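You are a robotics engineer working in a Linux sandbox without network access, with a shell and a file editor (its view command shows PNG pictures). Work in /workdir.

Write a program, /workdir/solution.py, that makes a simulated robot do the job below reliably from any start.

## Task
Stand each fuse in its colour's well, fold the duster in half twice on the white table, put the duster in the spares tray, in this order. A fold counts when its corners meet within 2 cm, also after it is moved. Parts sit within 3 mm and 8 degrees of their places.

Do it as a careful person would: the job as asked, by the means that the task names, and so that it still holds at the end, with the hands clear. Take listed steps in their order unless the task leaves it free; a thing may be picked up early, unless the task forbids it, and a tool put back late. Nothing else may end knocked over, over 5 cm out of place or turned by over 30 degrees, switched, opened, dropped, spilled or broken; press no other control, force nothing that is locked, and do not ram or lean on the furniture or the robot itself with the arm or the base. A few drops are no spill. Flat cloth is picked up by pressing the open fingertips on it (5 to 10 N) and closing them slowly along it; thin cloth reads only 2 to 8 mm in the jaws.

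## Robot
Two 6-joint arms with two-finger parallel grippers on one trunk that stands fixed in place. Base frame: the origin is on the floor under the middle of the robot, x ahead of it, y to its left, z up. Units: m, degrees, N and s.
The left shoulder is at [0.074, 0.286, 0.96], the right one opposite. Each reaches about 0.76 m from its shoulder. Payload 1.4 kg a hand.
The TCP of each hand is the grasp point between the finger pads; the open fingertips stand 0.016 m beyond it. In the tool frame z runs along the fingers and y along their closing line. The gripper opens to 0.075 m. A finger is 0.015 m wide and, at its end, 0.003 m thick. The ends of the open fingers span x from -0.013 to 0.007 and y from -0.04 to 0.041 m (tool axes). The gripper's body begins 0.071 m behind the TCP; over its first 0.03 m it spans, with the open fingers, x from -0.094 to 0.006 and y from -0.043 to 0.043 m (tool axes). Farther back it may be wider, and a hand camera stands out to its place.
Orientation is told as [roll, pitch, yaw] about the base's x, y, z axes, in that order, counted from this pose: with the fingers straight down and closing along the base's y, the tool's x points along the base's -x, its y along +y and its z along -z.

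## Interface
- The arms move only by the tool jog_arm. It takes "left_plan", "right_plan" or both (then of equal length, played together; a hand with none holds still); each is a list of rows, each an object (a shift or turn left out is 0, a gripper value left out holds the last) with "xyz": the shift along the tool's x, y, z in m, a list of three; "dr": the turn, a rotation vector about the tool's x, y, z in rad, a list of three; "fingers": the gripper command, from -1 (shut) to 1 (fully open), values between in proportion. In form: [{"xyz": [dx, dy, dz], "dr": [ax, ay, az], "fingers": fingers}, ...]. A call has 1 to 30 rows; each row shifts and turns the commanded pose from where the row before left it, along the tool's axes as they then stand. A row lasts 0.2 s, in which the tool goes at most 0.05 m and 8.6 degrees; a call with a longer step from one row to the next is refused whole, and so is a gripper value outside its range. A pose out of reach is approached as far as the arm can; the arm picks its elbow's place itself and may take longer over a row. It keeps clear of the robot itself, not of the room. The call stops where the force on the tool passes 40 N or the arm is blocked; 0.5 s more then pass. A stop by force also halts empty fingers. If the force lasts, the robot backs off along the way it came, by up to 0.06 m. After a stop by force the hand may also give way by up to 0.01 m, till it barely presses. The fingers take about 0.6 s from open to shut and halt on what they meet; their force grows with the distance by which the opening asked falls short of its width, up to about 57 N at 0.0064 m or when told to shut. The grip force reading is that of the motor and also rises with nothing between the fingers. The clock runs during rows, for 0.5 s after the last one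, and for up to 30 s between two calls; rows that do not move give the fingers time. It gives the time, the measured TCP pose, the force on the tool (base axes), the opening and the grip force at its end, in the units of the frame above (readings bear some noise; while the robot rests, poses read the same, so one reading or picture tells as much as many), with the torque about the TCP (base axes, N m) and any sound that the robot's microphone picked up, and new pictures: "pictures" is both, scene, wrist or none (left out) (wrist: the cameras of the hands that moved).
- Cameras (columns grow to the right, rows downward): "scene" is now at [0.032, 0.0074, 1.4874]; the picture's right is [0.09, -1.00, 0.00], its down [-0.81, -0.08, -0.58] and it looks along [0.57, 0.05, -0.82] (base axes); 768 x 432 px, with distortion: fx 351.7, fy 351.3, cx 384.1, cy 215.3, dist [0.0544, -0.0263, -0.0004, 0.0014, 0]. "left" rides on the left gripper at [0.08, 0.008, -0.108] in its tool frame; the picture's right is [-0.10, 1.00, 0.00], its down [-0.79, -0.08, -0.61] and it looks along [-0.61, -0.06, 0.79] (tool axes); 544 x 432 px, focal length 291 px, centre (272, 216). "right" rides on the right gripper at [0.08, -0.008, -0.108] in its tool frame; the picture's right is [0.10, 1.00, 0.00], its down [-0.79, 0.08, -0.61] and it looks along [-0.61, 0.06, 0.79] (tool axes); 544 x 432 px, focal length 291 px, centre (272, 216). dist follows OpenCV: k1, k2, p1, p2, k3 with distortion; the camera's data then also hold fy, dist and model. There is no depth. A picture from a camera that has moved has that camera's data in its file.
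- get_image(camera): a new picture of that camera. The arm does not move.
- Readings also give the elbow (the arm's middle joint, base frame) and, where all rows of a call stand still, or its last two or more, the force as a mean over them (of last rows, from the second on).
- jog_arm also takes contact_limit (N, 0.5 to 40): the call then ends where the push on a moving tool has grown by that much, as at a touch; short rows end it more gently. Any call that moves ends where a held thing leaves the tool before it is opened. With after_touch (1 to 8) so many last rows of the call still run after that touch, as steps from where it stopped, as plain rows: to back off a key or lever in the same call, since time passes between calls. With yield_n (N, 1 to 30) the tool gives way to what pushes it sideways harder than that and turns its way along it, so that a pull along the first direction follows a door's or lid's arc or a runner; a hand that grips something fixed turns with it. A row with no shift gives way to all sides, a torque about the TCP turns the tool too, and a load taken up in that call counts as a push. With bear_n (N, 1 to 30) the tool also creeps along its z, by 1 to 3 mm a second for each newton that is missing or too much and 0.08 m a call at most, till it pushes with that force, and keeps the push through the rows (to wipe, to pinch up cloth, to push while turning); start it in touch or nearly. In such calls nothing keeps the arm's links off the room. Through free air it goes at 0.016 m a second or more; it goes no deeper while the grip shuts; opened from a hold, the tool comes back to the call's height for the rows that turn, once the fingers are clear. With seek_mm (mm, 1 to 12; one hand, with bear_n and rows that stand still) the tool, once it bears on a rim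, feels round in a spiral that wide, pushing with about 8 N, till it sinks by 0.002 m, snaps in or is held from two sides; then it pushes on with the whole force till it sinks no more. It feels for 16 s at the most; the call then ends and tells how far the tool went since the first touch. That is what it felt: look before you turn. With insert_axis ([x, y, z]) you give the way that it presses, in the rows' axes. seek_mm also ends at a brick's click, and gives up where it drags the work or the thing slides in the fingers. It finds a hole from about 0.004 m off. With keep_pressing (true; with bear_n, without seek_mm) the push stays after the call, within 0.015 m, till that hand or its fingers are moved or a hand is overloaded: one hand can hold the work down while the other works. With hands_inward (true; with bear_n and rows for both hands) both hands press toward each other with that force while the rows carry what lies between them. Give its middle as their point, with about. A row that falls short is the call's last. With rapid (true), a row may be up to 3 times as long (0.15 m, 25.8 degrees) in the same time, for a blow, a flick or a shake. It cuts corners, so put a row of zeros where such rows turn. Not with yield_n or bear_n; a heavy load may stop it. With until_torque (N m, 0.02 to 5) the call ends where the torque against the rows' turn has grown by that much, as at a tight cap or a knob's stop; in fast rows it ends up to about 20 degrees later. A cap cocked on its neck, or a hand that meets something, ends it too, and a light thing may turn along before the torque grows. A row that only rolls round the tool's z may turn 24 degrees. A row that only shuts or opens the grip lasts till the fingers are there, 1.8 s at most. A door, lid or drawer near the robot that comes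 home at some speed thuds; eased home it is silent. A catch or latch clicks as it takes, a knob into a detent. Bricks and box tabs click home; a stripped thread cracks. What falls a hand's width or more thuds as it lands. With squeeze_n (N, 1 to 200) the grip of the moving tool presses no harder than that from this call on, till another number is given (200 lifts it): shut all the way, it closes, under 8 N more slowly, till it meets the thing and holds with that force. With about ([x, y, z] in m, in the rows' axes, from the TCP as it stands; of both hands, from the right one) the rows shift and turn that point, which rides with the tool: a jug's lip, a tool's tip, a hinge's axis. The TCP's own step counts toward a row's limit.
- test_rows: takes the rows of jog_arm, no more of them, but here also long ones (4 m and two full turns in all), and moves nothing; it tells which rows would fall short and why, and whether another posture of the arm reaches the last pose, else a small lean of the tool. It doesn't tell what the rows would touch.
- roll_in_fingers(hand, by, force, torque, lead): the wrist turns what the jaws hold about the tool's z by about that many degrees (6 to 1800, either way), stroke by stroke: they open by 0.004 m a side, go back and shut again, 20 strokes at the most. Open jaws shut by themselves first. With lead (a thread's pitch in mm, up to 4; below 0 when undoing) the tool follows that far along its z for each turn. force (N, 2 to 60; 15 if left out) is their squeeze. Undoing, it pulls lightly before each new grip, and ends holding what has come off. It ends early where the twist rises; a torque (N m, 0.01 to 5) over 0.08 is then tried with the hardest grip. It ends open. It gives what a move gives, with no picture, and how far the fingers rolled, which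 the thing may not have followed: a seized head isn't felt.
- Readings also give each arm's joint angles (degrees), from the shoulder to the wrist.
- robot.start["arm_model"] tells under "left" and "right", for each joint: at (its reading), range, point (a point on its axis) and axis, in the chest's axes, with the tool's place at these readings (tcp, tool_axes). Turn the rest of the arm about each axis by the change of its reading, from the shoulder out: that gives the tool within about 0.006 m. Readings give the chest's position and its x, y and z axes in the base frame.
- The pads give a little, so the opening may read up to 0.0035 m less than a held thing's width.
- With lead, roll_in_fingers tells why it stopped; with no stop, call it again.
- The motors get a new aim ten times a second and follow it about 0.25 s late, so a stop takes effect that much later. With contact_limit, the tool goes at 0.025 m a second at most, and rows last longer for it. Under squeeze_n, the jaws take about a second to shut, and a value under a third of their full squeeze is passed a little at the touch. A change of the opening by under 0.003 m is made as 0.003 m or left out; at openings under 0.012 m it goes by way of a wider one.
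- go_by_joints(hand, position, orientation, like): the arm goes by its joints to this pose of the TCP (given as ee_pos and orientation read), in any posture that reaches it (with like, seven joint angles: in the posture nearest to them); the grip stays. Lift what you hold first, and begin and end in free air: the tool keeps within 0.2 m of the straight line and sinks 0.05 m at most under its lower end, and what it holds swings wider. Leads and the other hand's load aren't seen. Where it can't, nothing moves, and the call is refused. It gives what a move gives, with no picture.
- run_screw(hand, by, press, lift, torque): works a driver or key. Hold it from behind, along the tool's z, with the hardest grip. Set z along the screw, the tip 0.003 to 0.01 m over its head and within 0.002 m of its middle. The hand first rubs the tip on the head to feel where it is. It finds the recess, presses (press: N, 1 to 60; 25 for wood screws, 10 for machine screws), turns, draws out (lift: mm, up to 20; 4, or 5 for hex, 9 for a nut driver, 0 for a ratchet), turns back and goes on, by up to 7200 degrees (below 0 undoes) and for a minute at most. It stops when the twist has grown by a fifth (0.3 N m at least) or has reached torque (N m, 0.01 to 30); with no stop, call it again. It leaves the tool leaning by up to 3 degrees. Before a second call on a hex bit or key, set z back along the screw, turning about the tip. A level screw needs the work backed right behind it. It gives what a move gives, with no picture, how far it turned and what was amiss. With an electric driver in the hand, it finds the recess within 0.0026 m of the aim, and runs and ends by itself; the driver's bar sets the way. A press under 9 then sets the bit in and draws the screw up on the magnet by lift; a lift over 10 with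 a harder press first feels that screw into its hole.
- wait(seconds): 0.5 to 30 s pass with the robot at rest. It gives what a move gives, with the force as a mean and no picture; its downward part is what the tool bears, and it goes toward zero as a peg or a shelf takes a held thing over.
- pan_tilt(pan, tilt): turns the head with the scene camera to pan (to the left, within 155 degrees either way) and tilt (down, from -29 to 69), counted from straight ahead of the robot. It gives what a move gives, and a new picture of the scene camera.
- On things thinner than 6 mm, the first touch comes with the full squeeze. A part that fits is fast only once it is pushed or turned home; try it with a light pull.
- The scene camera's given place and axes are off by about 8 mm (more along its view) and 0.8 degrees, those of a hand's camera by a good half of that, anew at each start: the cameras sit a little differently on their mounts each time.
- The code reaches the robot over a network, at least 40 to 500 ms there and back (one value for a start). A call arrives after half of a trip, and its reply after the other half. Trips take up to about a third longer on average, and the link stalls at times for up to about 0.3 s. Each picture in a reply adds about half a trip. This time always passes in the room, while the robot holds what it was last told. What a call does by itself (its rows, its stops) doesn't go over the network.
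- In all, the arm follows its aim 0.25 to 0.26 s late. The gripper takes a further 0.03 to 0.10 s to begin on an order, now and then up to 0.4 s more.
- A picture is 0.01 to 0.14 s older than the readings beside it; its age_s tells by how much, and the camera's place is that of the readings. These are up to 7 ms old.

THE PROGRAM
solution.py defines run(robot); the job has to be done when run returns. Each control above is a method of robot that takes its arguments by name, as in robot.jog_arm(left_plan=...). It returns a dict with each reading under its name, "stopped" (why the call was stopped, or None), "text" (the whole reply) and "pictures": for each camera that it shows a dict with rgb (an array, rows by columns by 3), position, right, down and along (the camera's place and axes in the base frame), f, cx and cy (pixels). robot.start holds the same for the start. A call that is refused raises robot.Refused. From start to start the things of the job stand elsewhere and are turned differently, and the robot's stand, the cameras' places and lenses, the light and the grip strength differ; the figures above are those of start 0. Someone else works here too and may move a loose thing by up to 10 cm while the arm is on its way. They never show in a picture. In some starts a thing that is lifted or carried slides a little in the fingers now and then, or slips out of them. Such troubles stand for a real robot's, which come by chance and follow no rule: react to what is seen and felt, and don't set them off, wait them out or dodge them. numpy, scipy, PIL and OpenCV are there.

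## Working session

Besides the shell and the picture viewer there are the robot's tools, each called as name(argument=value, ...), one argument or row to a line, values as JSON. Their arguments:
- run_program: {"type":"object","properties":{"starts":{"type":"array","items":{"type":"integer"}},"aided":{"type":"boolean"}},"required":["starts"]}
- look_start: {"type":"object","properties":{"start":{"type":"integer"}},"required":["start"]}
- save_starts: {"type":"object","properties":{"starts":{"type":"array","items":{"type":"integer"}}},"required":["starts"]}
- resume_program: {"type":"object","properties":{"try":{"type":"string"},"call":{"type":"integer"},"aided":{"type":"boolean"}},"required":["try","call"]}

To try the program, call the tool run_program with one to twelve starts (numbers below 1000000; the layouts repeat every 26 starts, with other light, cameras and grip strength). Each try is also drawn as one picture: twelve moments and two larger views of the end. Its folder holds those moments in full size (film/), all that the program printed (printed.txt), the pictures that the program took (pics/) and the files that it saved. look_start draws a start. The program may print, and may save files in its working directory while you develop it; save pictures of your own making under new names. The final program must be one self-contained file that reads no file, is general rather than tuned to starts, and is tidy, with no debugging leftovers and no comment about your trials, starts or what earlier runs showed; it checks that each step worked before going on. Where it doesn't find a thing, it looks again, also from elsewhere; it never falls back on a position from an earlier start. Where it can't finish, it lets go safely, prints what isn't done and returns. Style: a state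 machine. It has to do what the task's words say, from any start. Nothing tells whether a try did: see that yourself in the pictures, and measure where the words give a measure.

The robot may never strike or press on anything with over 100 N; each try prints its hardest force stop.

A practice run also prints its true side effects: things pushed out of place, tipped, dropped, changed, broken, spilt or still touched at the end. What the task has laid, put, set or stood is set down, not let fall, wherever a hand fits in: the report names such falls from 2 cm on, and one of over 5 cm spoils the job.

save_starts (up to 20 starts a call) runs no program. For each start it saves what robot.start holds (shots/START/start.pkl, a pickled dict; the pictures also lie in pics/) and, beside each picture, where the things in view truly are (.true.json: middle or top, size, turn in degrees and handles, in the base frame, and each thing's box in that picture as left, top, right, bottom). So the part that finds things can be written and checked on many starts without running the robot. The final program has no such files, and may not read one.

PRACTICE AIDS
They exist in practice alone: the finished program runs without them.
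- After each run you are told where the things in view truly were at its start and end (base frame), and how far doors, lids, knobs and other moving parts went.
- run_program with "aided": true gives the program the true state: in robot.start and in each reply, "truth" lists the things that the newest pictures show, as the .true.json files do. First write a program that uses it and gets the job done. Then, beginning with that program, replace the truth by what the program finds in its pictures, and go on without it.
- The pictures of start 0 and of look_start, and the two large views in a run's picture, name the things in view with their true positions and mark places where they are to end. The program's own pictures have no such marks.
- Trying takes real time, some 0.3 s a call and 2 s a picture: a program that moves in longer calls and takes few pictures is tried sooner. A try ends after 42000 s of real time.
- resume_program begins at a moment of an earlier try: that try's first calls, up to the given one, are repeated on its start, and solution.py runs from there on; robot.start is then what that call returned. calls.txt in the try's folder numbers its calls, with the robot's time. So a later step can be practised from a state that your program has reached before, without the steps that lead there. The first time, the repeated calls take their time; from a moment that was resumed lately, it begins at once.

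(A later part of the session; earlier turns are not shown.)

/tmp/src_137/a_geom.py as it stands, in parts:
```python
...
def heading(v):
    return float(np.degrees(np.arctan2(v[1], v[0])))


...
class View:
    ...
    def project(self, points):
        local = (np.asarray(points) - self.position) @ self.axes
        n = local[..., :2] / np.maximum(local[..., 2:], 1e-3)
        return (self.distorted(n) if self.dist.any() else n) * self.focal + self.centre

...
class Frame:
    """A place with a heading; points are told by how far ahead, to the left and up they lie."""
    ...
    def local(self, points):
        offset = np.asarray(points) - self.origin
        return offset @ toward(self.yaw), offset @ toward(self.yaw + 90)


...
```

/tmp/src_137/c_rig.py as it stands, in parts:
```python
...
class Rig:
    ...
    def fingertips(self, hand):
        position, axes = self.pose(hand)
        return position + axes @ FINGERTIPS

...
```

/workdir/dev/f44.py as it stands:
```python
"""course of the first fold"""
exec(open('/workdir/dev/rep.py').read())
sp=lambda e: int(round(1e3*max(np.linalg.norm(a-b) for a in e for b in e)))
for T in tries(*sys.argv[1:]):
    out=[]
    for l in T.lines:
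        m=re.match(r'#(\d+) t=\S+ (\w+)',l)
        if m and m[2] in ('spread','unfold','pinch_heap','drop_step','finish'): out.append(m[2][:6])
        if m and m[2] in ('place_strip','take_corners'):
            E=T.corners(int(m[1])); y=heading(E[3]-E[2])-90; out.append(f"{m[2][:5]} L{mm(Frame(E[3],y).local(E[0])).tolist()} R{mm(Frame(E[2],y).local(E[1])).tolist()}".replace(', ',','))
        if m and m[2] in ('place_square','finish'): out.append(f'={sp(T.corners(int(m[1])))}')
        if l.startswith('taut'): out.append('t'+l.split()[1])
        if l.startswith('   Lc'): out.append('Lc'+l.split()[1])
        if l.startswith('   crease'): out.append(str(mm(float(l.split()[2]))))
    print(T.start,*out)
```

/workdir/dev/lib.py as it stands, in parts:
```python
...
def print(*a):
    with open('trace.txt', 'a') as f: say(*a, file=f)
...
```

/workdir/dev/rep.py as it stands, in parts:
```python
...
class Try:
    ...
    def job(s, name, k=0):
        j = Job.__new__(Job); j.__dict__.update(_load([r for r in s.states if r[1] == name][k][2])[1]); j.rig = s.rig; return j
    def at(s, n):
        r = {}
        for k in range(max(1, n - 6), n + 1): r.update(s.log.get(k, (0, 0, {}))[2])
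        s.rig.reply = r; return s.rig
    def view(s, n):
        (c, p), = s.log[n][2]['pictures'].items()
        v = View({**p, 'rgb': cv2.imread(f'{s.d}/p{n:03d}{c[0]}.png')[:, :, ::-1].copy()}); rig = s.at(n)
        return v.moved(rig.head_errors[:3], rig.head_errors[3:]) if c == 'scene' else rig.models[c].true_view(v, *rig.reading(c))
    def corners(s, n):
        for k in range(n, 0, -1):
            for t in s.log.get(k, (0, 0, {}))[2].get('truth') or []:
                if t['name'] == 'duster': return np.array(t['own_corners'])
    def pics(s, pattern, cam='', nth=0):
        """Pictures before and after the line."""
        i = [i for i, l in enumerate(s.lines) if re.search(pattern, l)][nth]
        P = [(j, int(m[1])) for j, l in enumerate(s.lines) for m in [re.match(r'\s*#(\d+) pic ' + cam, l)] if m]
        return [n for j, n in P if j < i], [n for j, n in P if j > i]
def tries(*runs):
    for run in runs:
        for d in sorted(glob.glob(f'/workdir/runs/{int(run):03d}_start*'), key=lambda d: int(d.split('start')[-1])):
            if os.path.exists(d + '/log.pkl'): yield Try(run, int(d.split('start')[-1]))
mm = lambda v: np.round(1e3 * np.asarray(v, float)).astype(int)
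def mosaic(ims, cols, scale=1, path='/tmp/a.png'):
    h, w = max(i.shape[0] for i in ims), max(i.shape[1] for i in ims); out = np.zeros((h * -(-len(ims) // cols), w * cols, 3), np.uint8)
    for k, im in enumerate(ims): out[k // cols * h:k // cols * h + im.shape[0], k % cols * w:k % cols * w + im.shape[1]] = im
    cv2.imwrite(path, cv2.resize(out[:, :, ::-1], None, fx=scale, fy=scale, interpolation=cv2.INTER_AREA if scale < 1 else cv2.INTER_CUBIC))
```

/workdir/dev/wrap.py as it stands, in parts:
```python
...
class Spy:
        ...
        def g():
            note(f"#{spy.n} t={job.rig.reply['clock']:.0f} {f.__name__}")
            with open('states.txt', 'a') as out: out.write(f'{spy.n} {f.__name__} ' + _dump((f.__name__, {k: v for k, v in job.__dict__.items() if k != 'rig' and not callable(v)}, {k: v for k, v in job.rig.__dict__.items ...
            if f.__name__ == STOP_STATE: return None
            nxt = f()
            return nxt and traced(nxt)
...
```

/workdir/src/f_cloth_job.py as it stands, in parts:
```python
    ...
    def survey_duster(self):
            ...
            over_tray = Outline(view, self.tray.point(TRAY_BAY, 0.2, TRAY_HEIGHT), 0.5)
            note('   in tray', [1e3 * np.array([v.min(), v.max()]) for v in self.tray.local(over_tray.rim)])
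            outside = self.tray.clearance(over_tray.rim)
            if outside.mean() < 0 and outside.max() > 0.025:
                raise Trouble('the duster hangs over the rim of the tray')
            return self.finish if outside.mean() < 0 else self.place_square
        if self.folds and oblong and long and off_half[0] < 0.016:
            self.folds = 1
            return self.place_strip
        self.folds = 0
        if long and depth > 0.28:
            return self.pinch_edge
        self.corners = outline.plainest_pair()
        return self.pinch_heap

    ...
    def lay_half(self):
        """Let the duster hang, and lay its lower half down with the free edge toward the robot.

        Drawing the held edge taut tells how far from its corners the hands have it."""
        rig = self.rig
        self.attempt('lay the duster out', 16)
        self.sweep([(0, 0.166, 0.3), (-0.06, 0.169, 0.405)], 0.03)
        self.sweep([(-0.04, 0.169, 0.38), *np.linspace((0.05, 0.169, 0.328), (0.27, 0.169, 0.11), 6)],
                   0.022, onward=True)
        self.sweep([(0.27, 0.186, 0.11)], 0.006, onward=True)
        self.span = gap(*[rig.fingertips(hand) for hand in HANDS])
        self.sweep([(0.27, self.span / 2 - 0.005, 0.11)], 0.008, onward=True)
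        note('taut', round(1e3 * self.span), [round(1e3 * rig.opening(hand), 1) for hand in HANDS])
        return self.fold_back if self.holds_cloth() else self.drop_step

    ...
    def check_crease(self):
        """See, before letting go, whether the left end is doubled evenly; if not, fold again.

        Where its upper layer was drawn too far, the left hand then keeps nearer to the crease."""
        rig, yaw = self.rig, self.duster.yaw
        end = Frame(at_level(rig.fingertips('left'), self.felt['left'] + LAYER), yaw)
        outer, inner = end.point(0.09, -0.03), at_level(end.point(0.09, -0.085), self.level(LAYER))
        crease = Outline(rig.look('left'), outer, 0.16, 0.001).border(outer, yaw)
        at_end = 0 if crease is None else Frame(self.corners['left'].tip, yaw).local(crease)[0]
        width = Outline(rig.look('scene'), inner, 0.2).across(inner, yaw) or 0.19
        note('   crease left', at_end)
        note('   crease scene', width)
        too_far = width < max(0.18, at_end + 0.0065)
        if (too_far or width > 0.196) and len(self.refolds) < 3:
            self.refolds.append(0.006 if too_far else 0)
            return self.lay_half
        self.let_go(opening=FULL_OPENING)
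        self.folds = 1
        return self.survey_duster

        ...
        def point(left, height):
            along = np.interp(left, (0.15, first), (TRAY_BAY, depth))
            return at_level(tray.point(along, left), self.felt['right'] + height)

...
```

run_program(
  starts=[1638,1640,1642,1644,1646,1648,1650,1652,1655,1656,1660,1662],
  aided=true,
)

```text
start 1638: the program ran to its end; ended at 481 s after 233 calls; force stops 0; side effects: none; picture: runs/138_start1638/film.png
truly, at the start (base frame, m): green spare fuse middle [0.397, -0.263, 0.769], turned -96.0 degrees; red spare fuse middle [0.496, -0.064, 0.769], turned -45.0 degrees; blue spare fuse middle [0.402, -0.377, 0.769], turned -85.0 degrees; yellow spare fuse middle [0.382, -0.162, 0.769], turned -106.0 degrees; white spare fuse middle [0.405, -0.336, 0.769], turned -78.0 degrees; duster middle [0.502, 0.25, 0.762], its own corners [[0.434, 0.33, 0.741], [0.428, 0.2, 0.768], [0.493, 0.147, 0.741], [0.597, 0.379, 0.741]], 29% lying open; white table top [0.581, 0.05, 0.74], turned -77.0 degrees; spares tray top [0.642, -0.243, 0.744], turned -77.0 degrees; spares tray middle [0.612, -0.25, 0.755], turned -77.0 degrees
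truly, at the end (base frame, m): green spare fuse middle [0.397, -0.263, 0.769], turned -96.0 degrees; red spare fuse middle [0.497, -0.064, 0.769], turned -46.0 degrees; blue spare fuse middle [0.402, -0.377, 0.769], turned -85.0 degrees; yellow spare fuse middle [0.382, -0.162, 0.769], turned -106.0 degrees; white spare fuse middle [0.405, -0.336, 0.769], turned -78.0 degrees; duster middle [0.638, -0.254, 0.751], its own corners [[0.551, -0.169, 0.746], [0.551, -0.164, 0.747], [0.541, -0.186, 0.75], [0.573, -0.15, 0.745]], 26% lying open; white table top [0.581, 0.05, 0.74], turned -77.0 degrees; spares tray top [0.642, -0.243, 0.744], turned -77.0 degrees; spares tray middle [0.612, -0.25, 0.755], turned -77.0 degrees
Not done: stand the fuses in their wells

start 1640: the program ran to its end; ended at 393 s after 205 calls; force stops 0; side effects: none; picture: runs/138_start1640/film.png
truly, at the start (base frame, m): green spare fuse middle [0.388, -0.235, 0.769], turned -63.0 degrees; red spare fuse middle [0.471, -0.045, 0.769], turned -35.0 degrees; blue spare fuse middle [0.535, -0.426, 0.769], turned -95.0 degrees; yellow spare fuse middle [0.379, -0.176, 0.769], turned -88.0 degrees; white spare fuse middle [0.423, -0.347, 0.769], turned -59.0 degrees; duster middle [0.492, 0.272, 0.762], its own corners [[0.421, 0.349, 0.741], [0.42, 0.219, 0.768], [0.487, 0.169, 0.741], [0.581, 0.404, 0.741]], 29% lying open; white table top [0.579, 0.076, 0.74], turned -75.0 degrees; spares tray top [0.653, -0.215, 0.744], turned -75.0 degrees; spares tray middle [0.623, -0.223, 0.755], turned -75.0 degrees
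truly, at the end (base frame, m): green spare fuse middle [0.388, -0.235, 0.769], turned -63.0 degrees; red spare fuse middle [0.471, -0.045, 0.769], turned -35.0 degrees; blue spare fuse middle [0.535, -0.426, 0.769], turned -95.0 degrees; yellow spare fuse middle [0.379, -0.176, 0.769], turned -88.0 degrees; white spare fuse middle [0.423, -0.347, 0.769], turned -59.0 degrees; duster middle [0.647, -0.231, 0.749], its own corners [[0.583, -0.13, 0.747], [0.581, -0.122, 0.748], [0.576, -0.135, 0.755], [0.583, -0.129, 0.745]], 25% lying open; white table top [0.579, 0.076, 0.74], turned -75.0 degrees; spares tray top [0.653, -0.215, 0.744], turned -75.0 degrees; spares tray middle [0.623, -0.223, 0.755], turned -75.0 degrees
Not done: stand the fuses in their wells

start 1642: the program ran to its end; ended at 358 s after 220 calls; force stops 0; side effects: none; picture: runs/138_start1642/film.png
truly, at the start (base frame, m): green spare fuse middle [0.323, -0.283, 0.769], turned -110.0 degrees; red spare fuse middle [0.284, -0.19, 0.769], turned -66.0 degrees; blue spare fuse middle [0.373, -0.461, 0.769], turned -56.0 degrees; yellow spare fuse middle [0.292, -0.111, 0.769], turned -104.0 degrees; white spare fuse middle [0.33, -0.337, 0.769], turned -80.0 degrees; duster middle [0.428, 0.215, 0.762], its own corners [[0.36, 0.296, 0.741], [0.353, 0.166, 0.768], [0.418, 0.112, 0.741], [0.524, 0.343, 0.741]], 29% lying open; white table top [0.504, 0.015, 0.74], turned -78.0 degrees; spares tray top [0.563, -0.28, 0.744], turned -78.0 degrees; spares tray middle [0.532, -0.286, 0.755], turned -78.0 degrees
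truly, at the end (base frame, m): green spare fuse middle [0.323, -0.283, 0.769], turned -110.0 degrees; red spare fuse middle [0.284, -0.19, 0.769], turned -66.0 degrees; blue spare fuse middle [0.373, -0.461, 0.769], turned -56.0 degrees; yellow spare fuse middle [0.292, -0.111, 0.769], turned -104.0 degrees; white spare fuse middle [0.33, -0.337, 0.769], turned -80.0 degrees; duster middle [0.56, -0.29, 0.748], its own corners [[0.468, -0.21, 0.747], [0.468, -0.208, 0.748], [0.467, -0.215, 0.76], [0.469, -0.209, 0.745]], 25% lying open; white table top [0.504, 0.015, 0.74], turned -78.0 degrees; spares tray top [0.563, -0.28, 0.744], turned -78.0 degrees; spares tray middle [0.532, -0.286, 0.755], turned -78.0 degrees
Not done: stand the fuses in their wells

start 1644: the program ran to its end; ended at 340 s after 203 calls; force stops 0; side effects: none; picture: runs/138_start1644/film.png
truly, at the start (base frame, m): green spare fuse middle [0.244, -0.33, 0.769], turned -75.0 degrees; red spare fuse middle [0.279, -0.18, 0.769], turned -113.0 degrees; blue spare fuse middle [0.249, -0.452, 0.769], turned -67.0 degrees; yellow spare fuse middle [0.251, -0.22, 0.769], turned -80.0 degrees; white spare fuse middle [0.25, -0.405, 0.769], turned -85.0 degrees; duster middle [0.451, 0.155, 0.762], its own corners [[0.396, 0.244, 0.741], [0.37, 0.117, 0.768], [0.426, 0.054, 0.741], [0.565, 0.267, 0.741]], 29% lying open; white table top [0.497, -0.055, 0.74], turned -86.0 degrees; spares tray top [0.511, -0.355, 0.744], turned -86.0 degrees; spares tray middle [0.48, -0.357, 0.755], turned -86.0 degrees
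truly, at the end (base frame, m): green spare fuse middle [0.244, -0.33, 0.769], turned -75.0 degrees; red spare fuse middle [0.279, -0.18, 0.769], turned -113.0 degrees; blue spare fuse middle [0.249, -0.452, 0.769], turned -67.0 degrees; yellow spare fuse middle [0.251, -0.22, 0.769], turned -80.0 degrees; white spare fuse middle [0.25, -0.405, 0.769], turned -85.0 degrees; duster middle [0.504, -0.346, 0.749], its own corners [[0.411, -0.265, 0.747], [0.409, -0.267, 0.747], [0.406, -0.267, 0.749], [0.412, -0.266, 0.745]], 26% lying open; white table top [0.497, -0.055, 0.74], turned -86.0 degrees; spares tray top [0.511, -0.355, 0.744], turned -86.0 degrees; spares tray middle [0.48, -0.357, 0.755], turned -86.0 degrees
Not done: stand the fuses in their wells

start 1646: the program ran to its end; ended at 290 s after 139 calls; force stops 0; side effects: none; picture: runs/138_start1646/film.png
truly, at the start (base frame, m): green spare fuse middle [0.317, -0.218, 0.769], turned -60.0 degrees; red spare fuse middle [0.285, -0.092, 0.769], turned -85.0 degrees; blue spare fuse middle [0.364, -0.336, 0.769], turned -61.0 degrees; yellow spare fuse middle [0.292, -0.139, 0.769], turned -83.0 degrees; white spare fuse middle [0.337, -0.283, 0.769], turned -91.0 degrees; duster middle [0.402, 0.316, 0.762], its own corners [[0.329, 0.391, 0.741], [0.331, 0.261, 0.768], [0.4, 0.212, 0.741], [0.488, 0.45, 0.741]], 29% lying open; white table top [0.493, 0.121, 0.74], turned -74.0 degrees; spares tray top [0.575, -0.167, 0.744], turned -74.0 degrees; spares tray middle [0.545, -0.176, 0.755], turned -74.0 degrees
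truly, at the end (base frame, m): green spare fuse middle [0.317, -0.218, 0.769], turned -60.0 degrees; red spare fuse middle [0.303, -0.059, 0.751], turned -29.0 degrees; blue spare fuse middle [0.364, -0.336, 0.769], turned -61.0 degrees; yellow spare fuse middle [0.292, -0.139, 0.769], turned -83.0 degrees; white spare fuse middle [0.337, -0.283, 0.769], turned -91.0 degrees; duster middle [0.438, 0.321, 0.744], its own corners [[0.303, 0.461, 0.752], [0.433, 0.139, 0.749], [0.387, 0.143, 0.741], [0.3, 0.467, 0.746]], 48% lying open; white table top [0.493, 0.121, 0.74], turned -74.0 degrees; spares tray top [0.575, -0.167, 0.744], turned -74.0 degrees; spares tray middle [0.545, -0.176, 0.755], turned -74.0 degrees
Not done: stand the fuses in their wells; fold the duster twice; put the duster in the tray

start 1648: the program ran to its end; ended at 350 s after 196 calls; force stops 0; side effects: none; picture: runs/138_start1648/film.png
truly, at the start (base frame, m): green spare fuse middle [0.333, -0.297, 0.769], turned -60.0 degrees; red spare fuse middle [0.296, -0.118, 0.769], turned -77.0 degrees; blue spare fuse middle [0.362, -0.415, 0.769], turned -109.0 degrees; yellow spare fuse middle [0.31, -0.249, 0.769], turned -71.0 degrees; white spare fuse middle [0.34, -0.364, 0.769], turned -54.0 degrees; duster middle [0.413, 0.233, 0.762], its own corners [[0.342, 0.309, 0.741], [0.342, 0.179, 0.768], [0.41, 0.129, 0.741], [0.502, 0.366, 0.741]], 29% lying open; white table top [0.501, 0.037, 0.74], turned -75.0 degrees; spares tray top [0.577, -0.254, 0.744], turned -75.0 degrees; spares tray middle [0.547, -0.262, 0.755], turned -75.0 degrees
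truly, at the end (base frame, m): green spare fuse middle [0.333, -0.297, 0.769], turned -60.0 degrees; red spare fuse middle [0.296, -0.118, 0.769], turned -77.0 degrees; blue spare fuse middle [0.362, -0.415, 0.769], turned -109.0 degrees; yellow spare fuse middle [0.31, -0.249, 0.769], turned -71.0 degrees; white spare fuse middle [0.34, -0.364, 0.769], turned -54.0 degrees; duster middle [0.575, -0.267, 0.749], its own corners [[0.487, -0.18, 0.747], [0.49, -0.178, 0.747], [0.488, -0.185, 0.752], [0.488, -0.184, 0.745]], 25% lying open; white table top [0.501, 0.037, 0.74], turned -75.0 degrees; spares tray top [0.577, -0.254, 0.744], turned -75.0 degrees; spares tray middle [0.547, -0.262, 0.755], turned -75.0 degrees
Not done: stand the fuses in their wells

start 1650: the program ran to its end; ended at 358 s after 199 calls; force stops 0; side effects: none; picture: runs/138_start1650/film.png
truly, at the start (base frame, m): green spare fuse middle [0.278, -0.248, 0.769], turned -93.0 degrees; red spare fuse middle [0.289, -0.133, 0.769], turned -97.0 degrees; blue spare fuse middle [0.327, -0.425, 0.769], turned -71.0 degrees; yellow spare fuse middle [0.294, -0.201, 0.769], turned -89.0 degrees; white spare fuse middle [0.289, -0.311, 0.769], turned -88.0 degrees; duster middle [0.431, 0.251, 0.762], its own corners [[0.367, 0.334, 0.741], [0.355, 0.205, 0.768], [0.417, 0.148, 0.741], [0.533, 0.374, 0.741]], 29% lying open; white table top [0.499, 0.047, 0.74], turned -80.0 degrees; spares tray top [0.545, -0.249, 0.744], turned -80.0 degrees; spares tray middle [0.514, -0.254, 0.755], turned -80.0 degrees
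truly, at the end (base frame, m): green spare fuse middle [0.278, -0.248, 0.769], turned -93.0 degrees; red spare fuse middle [0.289, -0.133, 0.769], turned -97.0 degrees; blue spare fuse middle [0.327, -0.425, 0.769], turned -71.0 degrees; yellow spare fuse middle [0.294, -0.201, 0.769], turned -89.0 degrees; white spare fuse middle [0.289, -0.311, 0.769], turned -88.0 degrees; duster middle [0.544, -0.252, 0.749], its own corners [[0.44, -0.187, 0.748], [0.452, -0.178, 0.748], [0.434, -0.199, 0.752], [0.44, -0.187, 0.745]], 26% lying open; white table top [0.499, 0.047, 0.74], turned -80.0 degrees; spares tray top [0.545, -0.249, 0.744], turned -80.0 degrees; spares tray middle [0.514, -0.254, 0.755], turned -80.0 degrees
Not done: stand the fuses in their wells

start 1652: the program ran to its end; ended at 371 s after 202 calls; force stops 0; side effects: none; picture: runs/138_start1652/film.png
truly, at the start (base frame, m): green spare fuse middle [0.334, -0.312, 0.769], turned -83.0 degrees; red spare fuse middle [0.346, -0.11, 0.769], turned -68.0 degrees; blue spare fuse middle [0.347, -0.473, 0.769], turned -62.0 degrees; yellow spare fuse middle [0.302, -0.183, 0.769], turned -58.0 degrees; white spare fuse middle [0.328, -0.248, 0.769], turned -64.0 degrees; duster middle [0.449, 0.201, 0.762], its own corners [[0.383, 0.283, 0.741], [0.373, 0.154, 0.768], [0.437, 0.098, 0.741], [0.548, 0.327, 0.741]], 29% lying open; white table top [0.521, -0.001, 0.74], turned -79.0 degrees; spares tray top [0.574, -0.296, 0.744], turned -79.0 degrees; spares tray middle [0.543, -0.302, 0.755], turned -79.0 degrees
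truly, at the end (base frame, m): green spare fuse middle [0.334, -0.312, 0.769], turned -83.0 degrees; red spare fuse middle [0.346, -0.11, 0.769], turned -68.0 degrees; blue spare fuse middle [0.347, -0.473, 0.769], turned -62.0 degrees; yellow spare fuse middle [0.302, -0.183, 0.769], turned -58.0 degrees; white spare fuse middle [0.328, -0.248, 0.769], turned -64.0 degrees; duster middle [0.575, -0.315, 0.749], its own corners [[0.485, -0.231, 0.747], [0.49, -0.229, 0.747], [0.478, -0.234, 0.756], [0.487, -0.233, 0.745]], 25% lying open; white table top [0.521, -0.001, 0.74], turned -79.0 degrees; spares tray top [0.574, -0.296, 0.744], turned -79.0 degrees; spares tray middle [0.543, -0.302, 0.755], turned -79.0 degrees
Not done: stand the fuses in their wells

start 1655: the program ran to its end; ended at 349 s after 203 calls; force stops 0; side effects: none; picture: runs/138_start1655/film.png
truly, at the start (base frame, m): green spare fuse middle [0.344, -0.306, 0.769], turned -85.0 degrees; red spare fuse middle [0.368, -0.11, 0.769], turned -98.0 degrees; blue spare fuse middle [0.382, -0.433, 0.769], turned -71.0 degrees; yellow spare fuse middle [0.324, -0.259, 0.769], turned -60.0 degrees; white spare fuse middle [0.365, -0.375, 0.769], turned -80.0 degrees; duster middle [0.441, 0.207, 0.762], its own corners [[0.371, 0.285, 0.741], [0.369, 0.155, 0.768], [0.436, 0.104, 0.741], [0.532, 0.338, 0.741]], 29% lying open; white table top [0.526, 0.01, 0.74], turned -76.0 degrees; spares tray top [0.597, -0.282, 0.744], turned -76.0 degrees; spares tray middle [0.567, -0.29, 0.755], turned -76.0 degrees
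truly, at the end (base frame, m): green spare fuse middle [0.344, -0.306, 0.769], turned -85.0 degrees; red spare fuse middle [0.368, -0.11, 0.769], turned -98.0 degrees; blue spare fuse middle [0.382, -0.433, 0.769], turned -71.0 degrees; yellow spare fuse middle [0.324, -0.259, 0.769], turned -60.0 degrees; white spare fuse middle [0.365, -0.375, 0.769], turned -80.0 degrees; duster middle [0.594, -0.297, 0.749], its own corners [[0.518, -0.202, 0.747], [0.518, -0.201, 0.748], [0.514, -0.209, 0.751], [0.518, -0.201, 0.745]], 25% lying open; white table top [0.526, 0.01, 0.74], turned -76.0 degrees; spares tray top [0.597, -0.282, 0.744], turned -76.0 degrees; spares tray middle [0.567, -0.29, 0.755], turned -76.0 degrees
Not done: stand the fuses in their wells

start 1656: the program ran to its end; ended at 349 s after 197 calls; force stops 0; side effects: none; picture: runs/138_start1656/film.png
truly, at the start (base frame, m): green spare fuse middle [0.299, -0.283, 0.769], turned -80.0 degrees; red spare fuse middle [0.253, -0.119, 0.769], turned -88.0 degrees; blue spare fuse middle [0.326, -0.393, 0.769], turned -78.0 degrees; yellow spare fuse middle [0.278, -0.201, 0.769], turned -99.0 degrees; white spare fuse middle [0.311, -0.342, 0.769], turned -83.0 degrees; duster middle [0.422, 0.238, 0.762], its own corners [[0.356, 0.319, 0.741], [0.347, 0.189, 0.768], [0.411, 0.135, 0.741], [0.52, 0.364, 0.741]], 29% lying open; white table top [0.496, 0.036, 0.74], turned -79.0 degrees; spares tray top [0.551, -0.259, 0.744], turned -79.0 degrees; spares tray middle [0.521, -0.265, 0.755], turned -79.0 degrees
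truly, at the end (base frame, m): green spare fuse middle [0.299, -0.283, 0.769], turned -80.0 degrees; red spare fuse middle [0.253, -0.119, 0.769], turned -88.0 degrees; blue spare fuse middle [0.326, -0.393, 0.769], turned -78.0 degrees; yellow spare fuse middle [0.278, -0.201, 0.769], turned -99.0 degrees; white spare fuse middle [0.311, -0.342, 0.769], turned -83.0 degrees; duster middle [0.547, -0.26, 0.749], its own corners [[0.453, -0.184, 0.746], [0.448, -0.183, 0.748], [0.446, -0.187, 0.754], [0.454, -0.183, 0.745]], 26% lying open; white table top [0.496, 0.036, 0.74], turned -79.0 degrees; spares tray top [0.551, -0.259, 0.744], turned -79.0 degrees; spares tray middle [0.521, -0.265, 0.755], turned -79.0 degrees
Not done: stand the fuses in their wells

start 1660: the program ran to its end; ended at 360 s after 200 calls; force stops 0; side effects: none; picture: runs/138_start1660/film.png
truly, at the start (base frame, m): green spare fuse middle [0.356, -0.258, 0.769], turned -73.0 degrees; red spare fuse middle [0.36, -0.096, 0.769], turned -88.0 degrees; blue spare fuse middle [0.412, -0.395, 0.769], turned -78.0 degrees; yellow spare fuse middle [0.344, -0.151, 0.769], turned -85.0 degrees; white spare fuse middle [0.382, -0.335, 0.769], turned -79.0 degrees; duster middle [0.438, 0.271, 0.762], its own corners [[0.364, 0.345, 0.741], [0.368, 0.215, 0.768], [0.437, 0.167, 0.741], [0.523, 0.406, 0.741]], 29% lying open; white table top [0.531, 0.077, 0.74], turned -73.0 degrees; spares tray top [0.614, -0.211, 0.744], turned -73.0 degrees; spares tray middle [0.584, -0.22, 0.755], turned -73.0 degrees
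truly, at the end (base frame, m): green spare fuse middle [0.356, -0.258, 0.769], turned -73.0 degrees; red spare fuse middle [0.36, -0.096, 0.769], turned -88.0 degrees; blue spare fuse middle [0.412, -0.395, 0.769], turned -78.0 degrees; yellow spare fuse middle [0.344, -0.151, 0.769], turned -85.0 degrees; white spare fuse middle [0.382, -0.335, 0.769], turned -79.0 degrees; duster middle [0.608, -0.224, 0.749], its own corners [[0.512, -0.148, 0.747], [0.513, -0.143, 0.748], [0.514, -0.15, 0.75], [0.514, -0.15, 0.745]], 26% lying open; white table top [0.531, 0.077, 0.74], turned -73.0 degrees; spares tray top [0.614, -0.211, 0.744], turned -73.0 degrees; spares tray middle [0.584, -0.22, 0.755], turned -73.0 degrees
Not done: stand the fuses in their wells

start 1662: the program ran to its end; ended at 354 s after 204 calls; force stops 0; side effects: none; picture: runs/138_start1662/film.png
truly, at the start (base frame, m): green spare fuse middle [0.336, -0.287, 0.769], turned -56.0 degrees; red spare fuse middle [0.423, -0.072, 0.769], turned -63.0 degrees; blue spare fuse middle [0.425, -0.457, 0.769], turned -111.0 degrees; yellow spare fuse middle [0.32, -0.238, 0.769], turned -75.0 degrees; white spare fuse middle [0.369, -0.385, 0.769], turned -67.0 degrees; duster middle [0.444, 0.236, 0.762], its own corners [[0.374, 0.314, 0.741], [0.372, 0.184, 0.768], [0.439, 0.132, 0.741], [0.535, 0.367, 0.741]], 29% lying open; white table top [0.529, 0.039, 0.74], turned -76.0 degrees; spares tray top [0.6, -0.253, 0.744], turned -76.0 degrees; spares tray middle [0.57, -0.261, 0.755], turned -76.0 degrees
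truly, at the end (base frame, m): green spare fuse middle [0.336, -0.287, 0.769], turned -56.0 degrees; red spare fuse middle [0.423, -0.072, 0.769], turned -63.0 degrees; blue spare fuse middle [0.425, -0.457, 0.769], turned -111.0 degrees; yellow spare fuse middle [0.32, -0.238, 0.769], turned -75.0 degrees; white spare fuse middle [0.369, -0.385, 0.769], turned -67.0 degrees; duster middle [0.598, -0.267, 0.749], its own corners [[0.517, -0.179, 0.747], [0.51, -0.177, 0.748], [0.511, -0.181, 0.75], [0.517, -0.179, 0.745]], 26% lying open; white table top [0.529, 0.039, 0.74], turned -76.0 degrees; spares tray top [0.6, -0.253, 0.744], turned -76.0 degrees; spares tray middle [0.57, -0.261, 0.755], turned -76.0 degrees
Not done: stand the fuses in their wells
```

```bash
cd /workdir && R=$(ls runs | tail -1 | cut -c1-3) && echo $R && python dev/f44.py $R && python dev/f50.py $R
```

```text
138
1638 pinch_ spread t342 156 170 t343 160 174 t344 166 180 place L[-11,-20] R[4,-5] take_ L[-24,-22] R[10,-5] =49 finish =48
1640 pinch_ spread t348 167 190 place L[1,-1] R[0,6] take_ L[-1,-1] R[10,6] =15 finish =16
1642 pinch_ spread t348 158 175 t348 164 188 place L[-5,-1] R[5,6] take_ L[-3,-1] R[6,4] =11 finish =16
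1644 pinch_ spread t353 166 189 place L[-2,2] R[6,0] take_ L[-2,0] R[6,7] =13 finish =7
1646 pinch_ spread t353 171 188 place L[-1,-1] R[15,-2] take_ L[1,-7] R[34,7] drop_s pinch_
1648 pinch_ spread t350 174 191 place L[-3,3] R[8,4] take_ L[0,2] R[6,7] =7 finish =9
1650 pinch_ spread t354 176 188 place L[1,-2] R[19,-3] take_ L[1,-1] R[24,5] =27 finish =28
1652 pinch_ spread t364 170 186 place L[-4,3] R[16,-4] take_ L[-3,0] R[19,3] =39 finish =16
1655 pinch_ spread t343 163 185 place L[-2,2] R[6,4] take_ L[-2,1] R[6,8] =9 finish =11
1656 pinch_ spread t355 172 188 place L[-3,1] R[7,1] take_ L[-3,1] R[6,4] =15 finish =13
1660 pinch_ spread t355 172 188 place L[-6,3] R[8,1] take_ L[-4,2] R[7,6] =13 finish =8
1662 pinch_ spread t340 166 186 place L[7,-1] R[3,8] take_ L[1,1] R[5,6] =5 finish =8
138 1638 w 5.9 d [15, -7] z [13, 1] est 0.01424 held 2.5  [[3 -37 15] [-10 -24 17]] = 49
138 1660 w 4.4 d [17, -6] z [19, 11] est 0.02173 held 2.6  [[-10 -28 8] [-15 -30 8]] = 13
138 1644 w 7.6 d [20, -13] z [18, 9] est 0.02353 held 2.5  [[-12 -42 13] [-18 -46 14]] = 13
138 1652 w 6.6 d [20, -17] z [14, 3] est 0.01729 held 2.8  [[-7 -40 2] [-28 1 -0]] = 39
138 1642 w 6.9 d [22, -5] z [11, 1] est 0.01892 held 2.7  [[-20 -22 13] [-24 -25 13]] = 11
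138 1650 w 5.8 d [22, -10] z [11, 1] est 0.02016 held 2.6  [[19 -38 -7] [-2 -41 3]] = 27
138 1656 w 6.1 d [22, -4] z [8, 1] est 0.02013 held 2.5  [[-8 -35 -2] [-12 -38 -1]] = 15
138 1655 w 7.2 d [23, -9] z [19, 12] est 0.02781 held 2.7  [[-12 -17 13] [-16 -22 13]] = 9
138 1648 w 6.9 d [24, -11] z [16, 7] est 0.02365 held 2.5  [[-20 -16 11] [-25 -22 13]] = 7
138 1640 w 5.4 d [27, -9] z [15, 9] est 0.02677 held 2.4  [[-3 -30 23] [-6 -33 22]] = 15
138 1646 w 3.7 d [32, -15] z [18, 1] est 0.03269 held 1.9  [[-5 -15 -6] [-41 -17 -23]] = drop
138 1662 w 6.8 d [34, -10] z [7, 1] est 0.02738 held 2.7  [[2 -35 19] [-2 -39 19]] = 5
```

```bash
cd /workdir && cat > dev/f52.py <<'E'
"""f52.py RUN:START ...: scene views in the first fold: laid, at check, strip; right close look"""
exec(open('/workdir/dev/rep.py').read())
ims=[]
for a in sys.argv[1:]:
    T=Try(*map(int,a.split(':'))); j=T.job('fold_back')
    ns=[T.pics('^laid','scene',-1)[0][-1],T.pics('crease scene','scene',-1)[0][-1],T.pics('crease scene','scene',-1)[1][0]]
    for n in ns:
        v=T.view(n); u,w=v.project(np.array([j.bench.point(0.11,-0.02)]))[0].astype(int)
        im=cv2.resize(v.rgb[max(0,w-95):w+95,max(0,u-135):u+135],None,fx=1.5,fy=1.5,interpolation=cv2.INTER_CUBIC); cv2.putText(im,a,(5,18),0,.6,(0,0,255),2); ims.append(im)
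    n=T.pics('crease scene','right',-1)[1][0]; ims.append(T.view(n).rgb[:285,70:475].copy())
mosaic(ims,4,0.95)
E
python dev/f52.py 138:1646 138:1650 138:1652 138:1638 138:1655; python dev/f44.py 128 | cut -c1-200
```

```text
1461 pinch_ spread t350 194 186 t351 197 188 t352 186 186 t351 185 188 place L[1,1] R[8,3] take_ L[2,0] R[7,5] =9 finish =6
2000 pinch_ spread t342 176 181 place L[15,7] R[5,4] take_ L[2,3] R[5,5] =10 finish =6
2010 pinch_ spread t339 177 188 place L[18,-11] R[5,2] take_ L[2,-5] R[4,7] =21 finish =15
2015 pinch_ spread t339 191 184 t340 197 189 t339 193 188 t339 139 187 place L[-1,-2] R[6,4] take_ L[0,-2] R[7,4] =8 finish =6
2024 pinch_ spread t338 190 186 t339 175 186 place L[0,-3] R[4,4] take_ L[1,-3] R[7,6] =7 finish =10
2030 pinch_ spread t333 177 187 place L[-2,-3] R[4,7] take_ L[-2,-2] R[4,5] =16 finish =14
2036 pinch_ spread t336 167 171 t336 188 186 t337 186 182 t337 194 192 place L[47,-2] R[-2,10] take_ L[35,-4] R[-2,11] =49 finish =42
2043 pinch_ spread t348 175 183 place L[15,7] R[1,7] take_ L[7,6] R[2,7] =16 finish =16
2054 pinch_ spread t340 178 187 place L[-3,0] R[5,8] take_ L[-2,0] R[6,9] =11 finish =6
2065 pinch_ spread t337 178 184 place L[-1,3] R[6,5] take_ L[0,2] R[5,7] =5 finish =5
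2074 pinch_ spread t340 179 183 place L[6,4] R[4,7] take_ L[4,1] R[3,10] =36 finish =9
2077 pinch_ spread t331 176 188 place L[10,-2] R[-1,13] take_ L[4,-1] R[2,12] =13 finish =13
```

View /tmp/a.png

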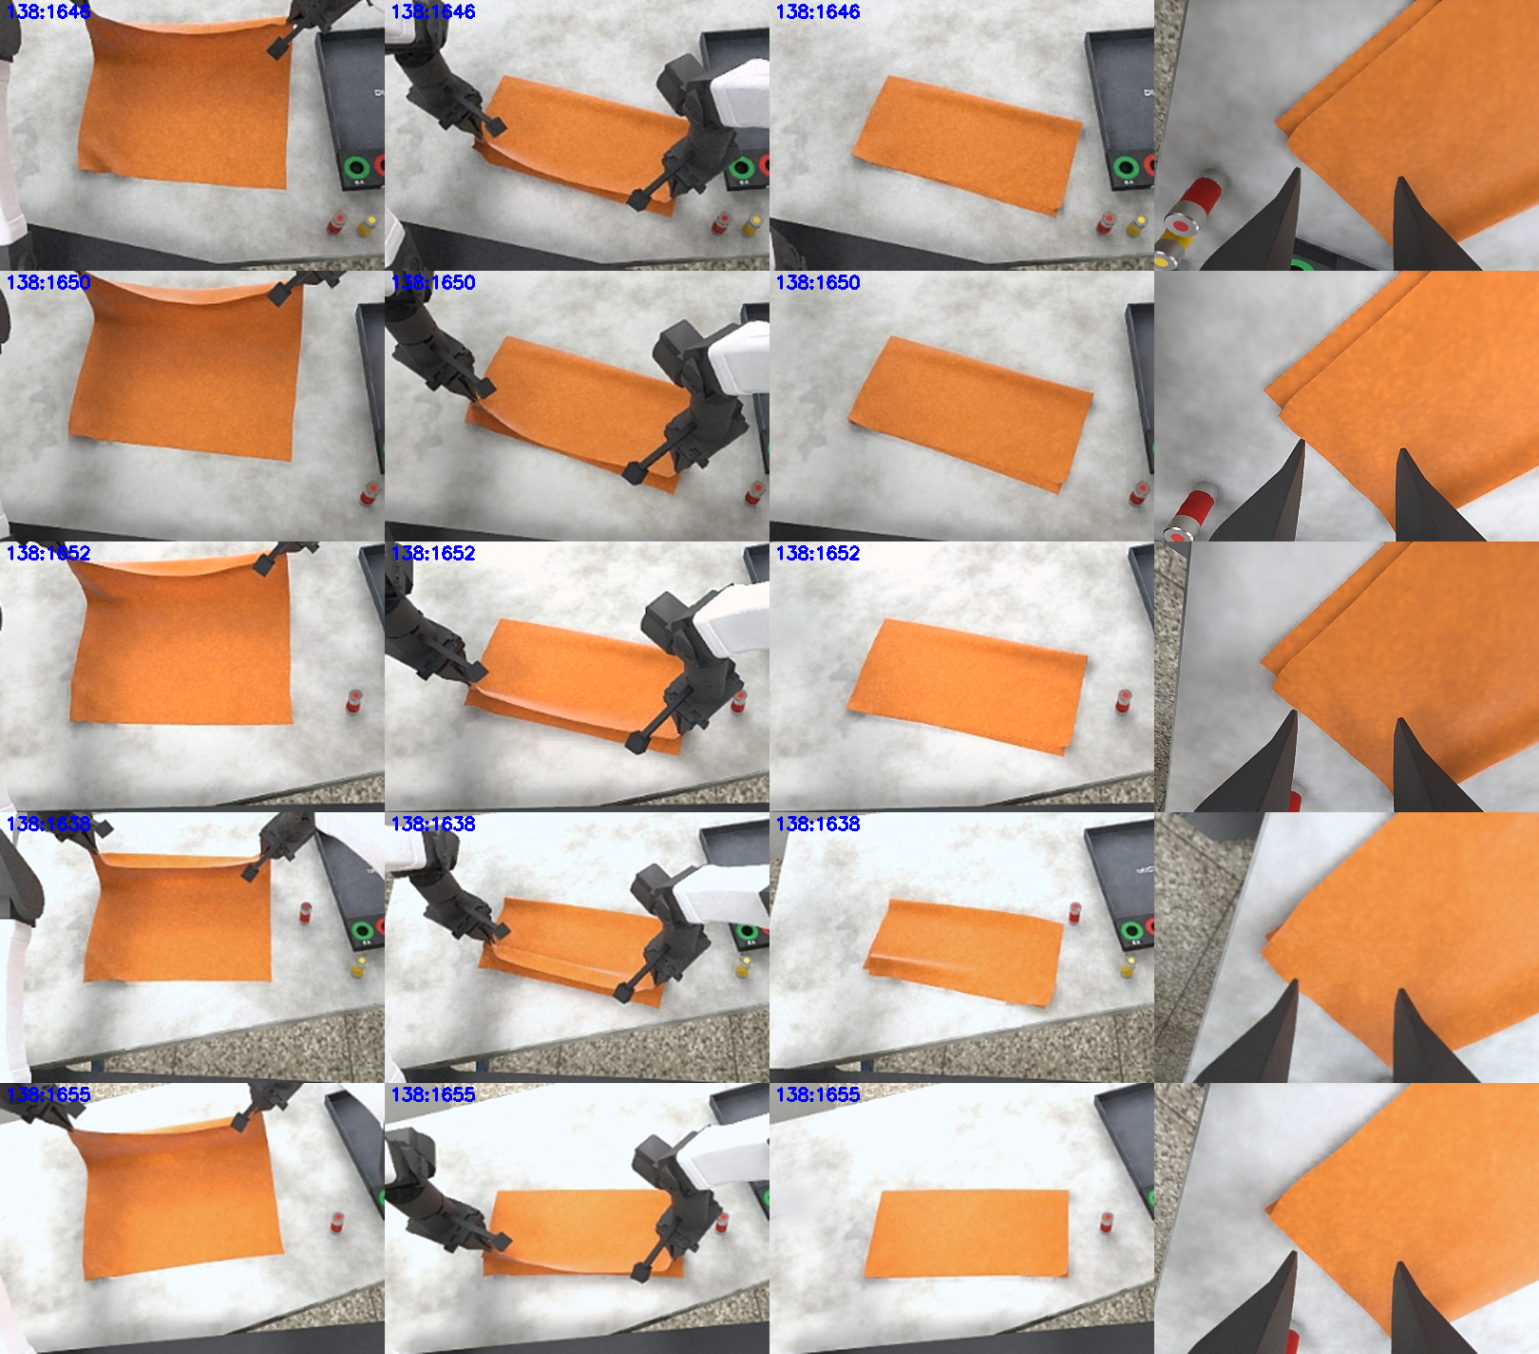

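```bash
cd /workdir && cat > dev/f53.py <<'E'
"""drag of the free corners in the first fold, grips"""
exec(open('/workdir/dev/rep.py').read())
rows=[]
for T in tries(*sys.argv[1:]):
    if 'place_strip' not in T.trace: continue
    k=T.trace.split('place_strip')[0].count('crease scene')
    if k!=1: continue
    nl=T.trace.split('crease scene')[0].count('\nlaid')
    n0=T.pics('^laid','scene',nl-1)[0][-1]; n1=T.pics('^laid','left',nl-1)[1][0]; n2=T.pics('crease scene','scene')[0][-1]; n3=T.pics('crease scene','scene')[1][0]
    E0=T.corners(n0); y=heading(E0[3]-E0[2])-90
    span=[l.split()[1] for l in T.lines if l.startswith('taut')][nl-1]; op=[l.split(None,2)[2] for l in T.lines if l.startswith('taut')][nl-1]
    d=[[mm(Frame(E0[c],y).local(T.corners(n)[c]))[0] for n in (n1,n2,n3)] for c in (3,2)]
    rig=T.at(n0); g=[mm(Frame(rig.fingertips(h),y).local(E0[c])).tolist()+[int(mm(E0[c][2]-rig.fingertips(h)[2]))] for h,c in (('left',0),('right',1))]
    far=[int(mm(Frame(E0[c],y).local(rig.fingertips(h))[0])) for h,c in (('left',3),('right',2))]
    E=T.corners(n3); y3=heading(E[3]-E[2])-90
    rows.append((mm(Frame(E[2],y3).local(E[1]))[0],f"{T.run}:{T.start} t{span} {op} far{far} dragL{np.array(d[0]).tolist()} dragR{np.array(d[1]).tolist()} gR{g[1]} |{int(np.linalg.norm(g[1]))}| turn {y3-y:.0f} L{mm(Frame(E[3],y3).local(E[0])).tolist()} R{mm(Frame(E[2],y3).local(E[1])).tolist()}".replace(', ',',')))
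for r in sorted(rows): print(r[1])
E
python dev/f53.py 128 137 138
```

```text
128:2077 t331 (1.8,1.8) far[212,210] dragL[17,18,18] dragR[-18,-42,-41] gR[-11,6,24] |27| turn -9 L[10,-2] R[-1,13]
138:1640 t348 (1.6,1.6) far[249,230] dragL[32,27,27] dragR[-32,-44,-44] gR[-5,-2,31] |31| turn -11 L[1,-1] R[0,6]
128:2043 t348 (1.5,1.9) far[191,234] dragL[4,-3,-4] dragR[-9,-12,-12] gR[3,-10,16] |19| turn -1 L[15,7] R[1,7]
137:1600 t350 (1.6,1.6) far[199,236] dragL[12,8,7] dragR[-21,-34,-34] gR[6,-14,16] |22| turn -6 L[6,5] R[1,12]
137:1611 t335 (1.8,1.8) far[208,212] dragL[16,15,15] dragR[-20,-26,-26] gR[-4,8,14] |16| turn -6 L[1,1] R[3,7]
138:1662 t340 (1.7,1.7) far[199,203] dragL[25,21,21] dragR[-31,-45,-45] gR[1,-11,27] |29| turn -10 L[7,-1] R[3,8]
128:2030 t333 (1.9,1.9) far[234,215] dragL[24,22,18] dragR[-28,-45,-48] gR[2,-7,23] |24| turn -10 L[-2,-3] R[4,7]
128:2074 t340 (1.7,1.7) far[233,241] dragL[22,21,15] dragR[-31,-39,-39] gR[-3,4,5] |7| turn -9 L[6,4] R[4,7]
128:2000 t342 (1.7,1.7) far[197,226] dragL[19,11,10] dragR[-24,-32,-33] gR[4,-7,23] |24| turn -7 L[15,7] R[5,4]
128:2010 t339 (1.7,1.7) far[184,230] dragL[14,3,-1] dragR[-16,-19,-20] gR[-4,-13,6] |14| turn -3 L[18,-11] R[5,2]
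128:2054 t340 (1.6,1.6) far[227,208] dragL[26,25,24] dragR[-32,-37,-37] gR[1,-7,9] |11| turn -9 L[-3,0] R[5,8]
128:2065 t337 (1.6,1.6) far[247,250] dragL[13,10,9] dragR[-22,-31,-31] gR[-1,3,14] |14| turn -6 L[-1,3] R[6,5]
138:1644 t353 (1.6,1.4) far[219,256] dragL[19,15,14] dragR[-27,-41,-41] gR[2,-21,12] |24| turn -9 L[-2,2] R[6,0]
138:1655 t343 (1.9,1.5) far[261,251] dragL[21,7,6] dragR[-27,-50,-50] gR[2,-4,19] |19| turn -9 L[-2,2] R[6,4]
138:1656 t355 (1.6,1.2) far[214,244] dragL[27,23,23] dragR[-33,-41,-41] gR[4,-20,2] |20| turn -10 L[-3,1] R[7,1]
137:1606 t344 (1.6,1.8) far[239,215] dragL[22,17,16] dragR[-26,-35,-35] gR[-3,-4,20] |20| turn -8 L[-1,3] R[8,3]
138:1648 t350 (1.6,1.8) far[247,222] dragL[25,19,19] dragR[-31,-46,-47] gR[-12,6,17] |21| turn -10 L[-3,3] R[8,4]
138:1660 t355 (1.6,1.3) far[241,259] dragL[23,21,21] dragR[-30,-38,-38] gR[3,-10,9] |13| turn -9 L[-6,3] R[8,1]
137:1601 t355 (1.7,1.3) far[228,253] dragL[15,11,11] dragR[-26,-35,-35] gR[3,-13,8] |15| turn -7 L[-3,8] R[9,1]
137:1605 t352 (1.8,1.3) far[268,278] dragL[16,13,12] dragR[-22,-29,-29] gR[-11,-11,7] |17| turn -6 L[1,2] R[10,1]
137:1610 t345 (1.6,1.9) far[227,214] dragL[28,23,22] dragR[-32,-44,-44] gR[2,-12,17] |20| turn -10 L[1,-1] R[11,1]
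137:1608 t357 (1.3,1.3) far[229,249] dragL[22,21,20] dragR[-27,-37,-37] gR[8,-16,7] |19| turn -9 L[0,-1] R[12,-2]
137:1604 t355 (1.8,2) far[211,216] dragL[27,24,23] dragR[-34,-47,-48] gR[-4,-11,10] |15| turn -11 L[-5,0] R[13,1]
138:1646 t353 (1.5,1.2) far[255,265] dragL[32,38,29] dragR[-37,-50,-50] gR[-5,-11,3] |12| turn -12 L[-1,-1] R[15,-2]
138:1652 t364 (1.4,1.8) far[234,259] dragL[29,27,26] dragR[-39,-55,-56] gR[5,-15,4] |16| turn -13 L[-4,3] R[16,-4]
138:1650 t354 (1.3,1.3) far[228,244] dragL[30,28,28] dragR[-39,-57,-56] gR[10,-15,2] |18| turn -13 L[1,-2] R[19,-3]
```

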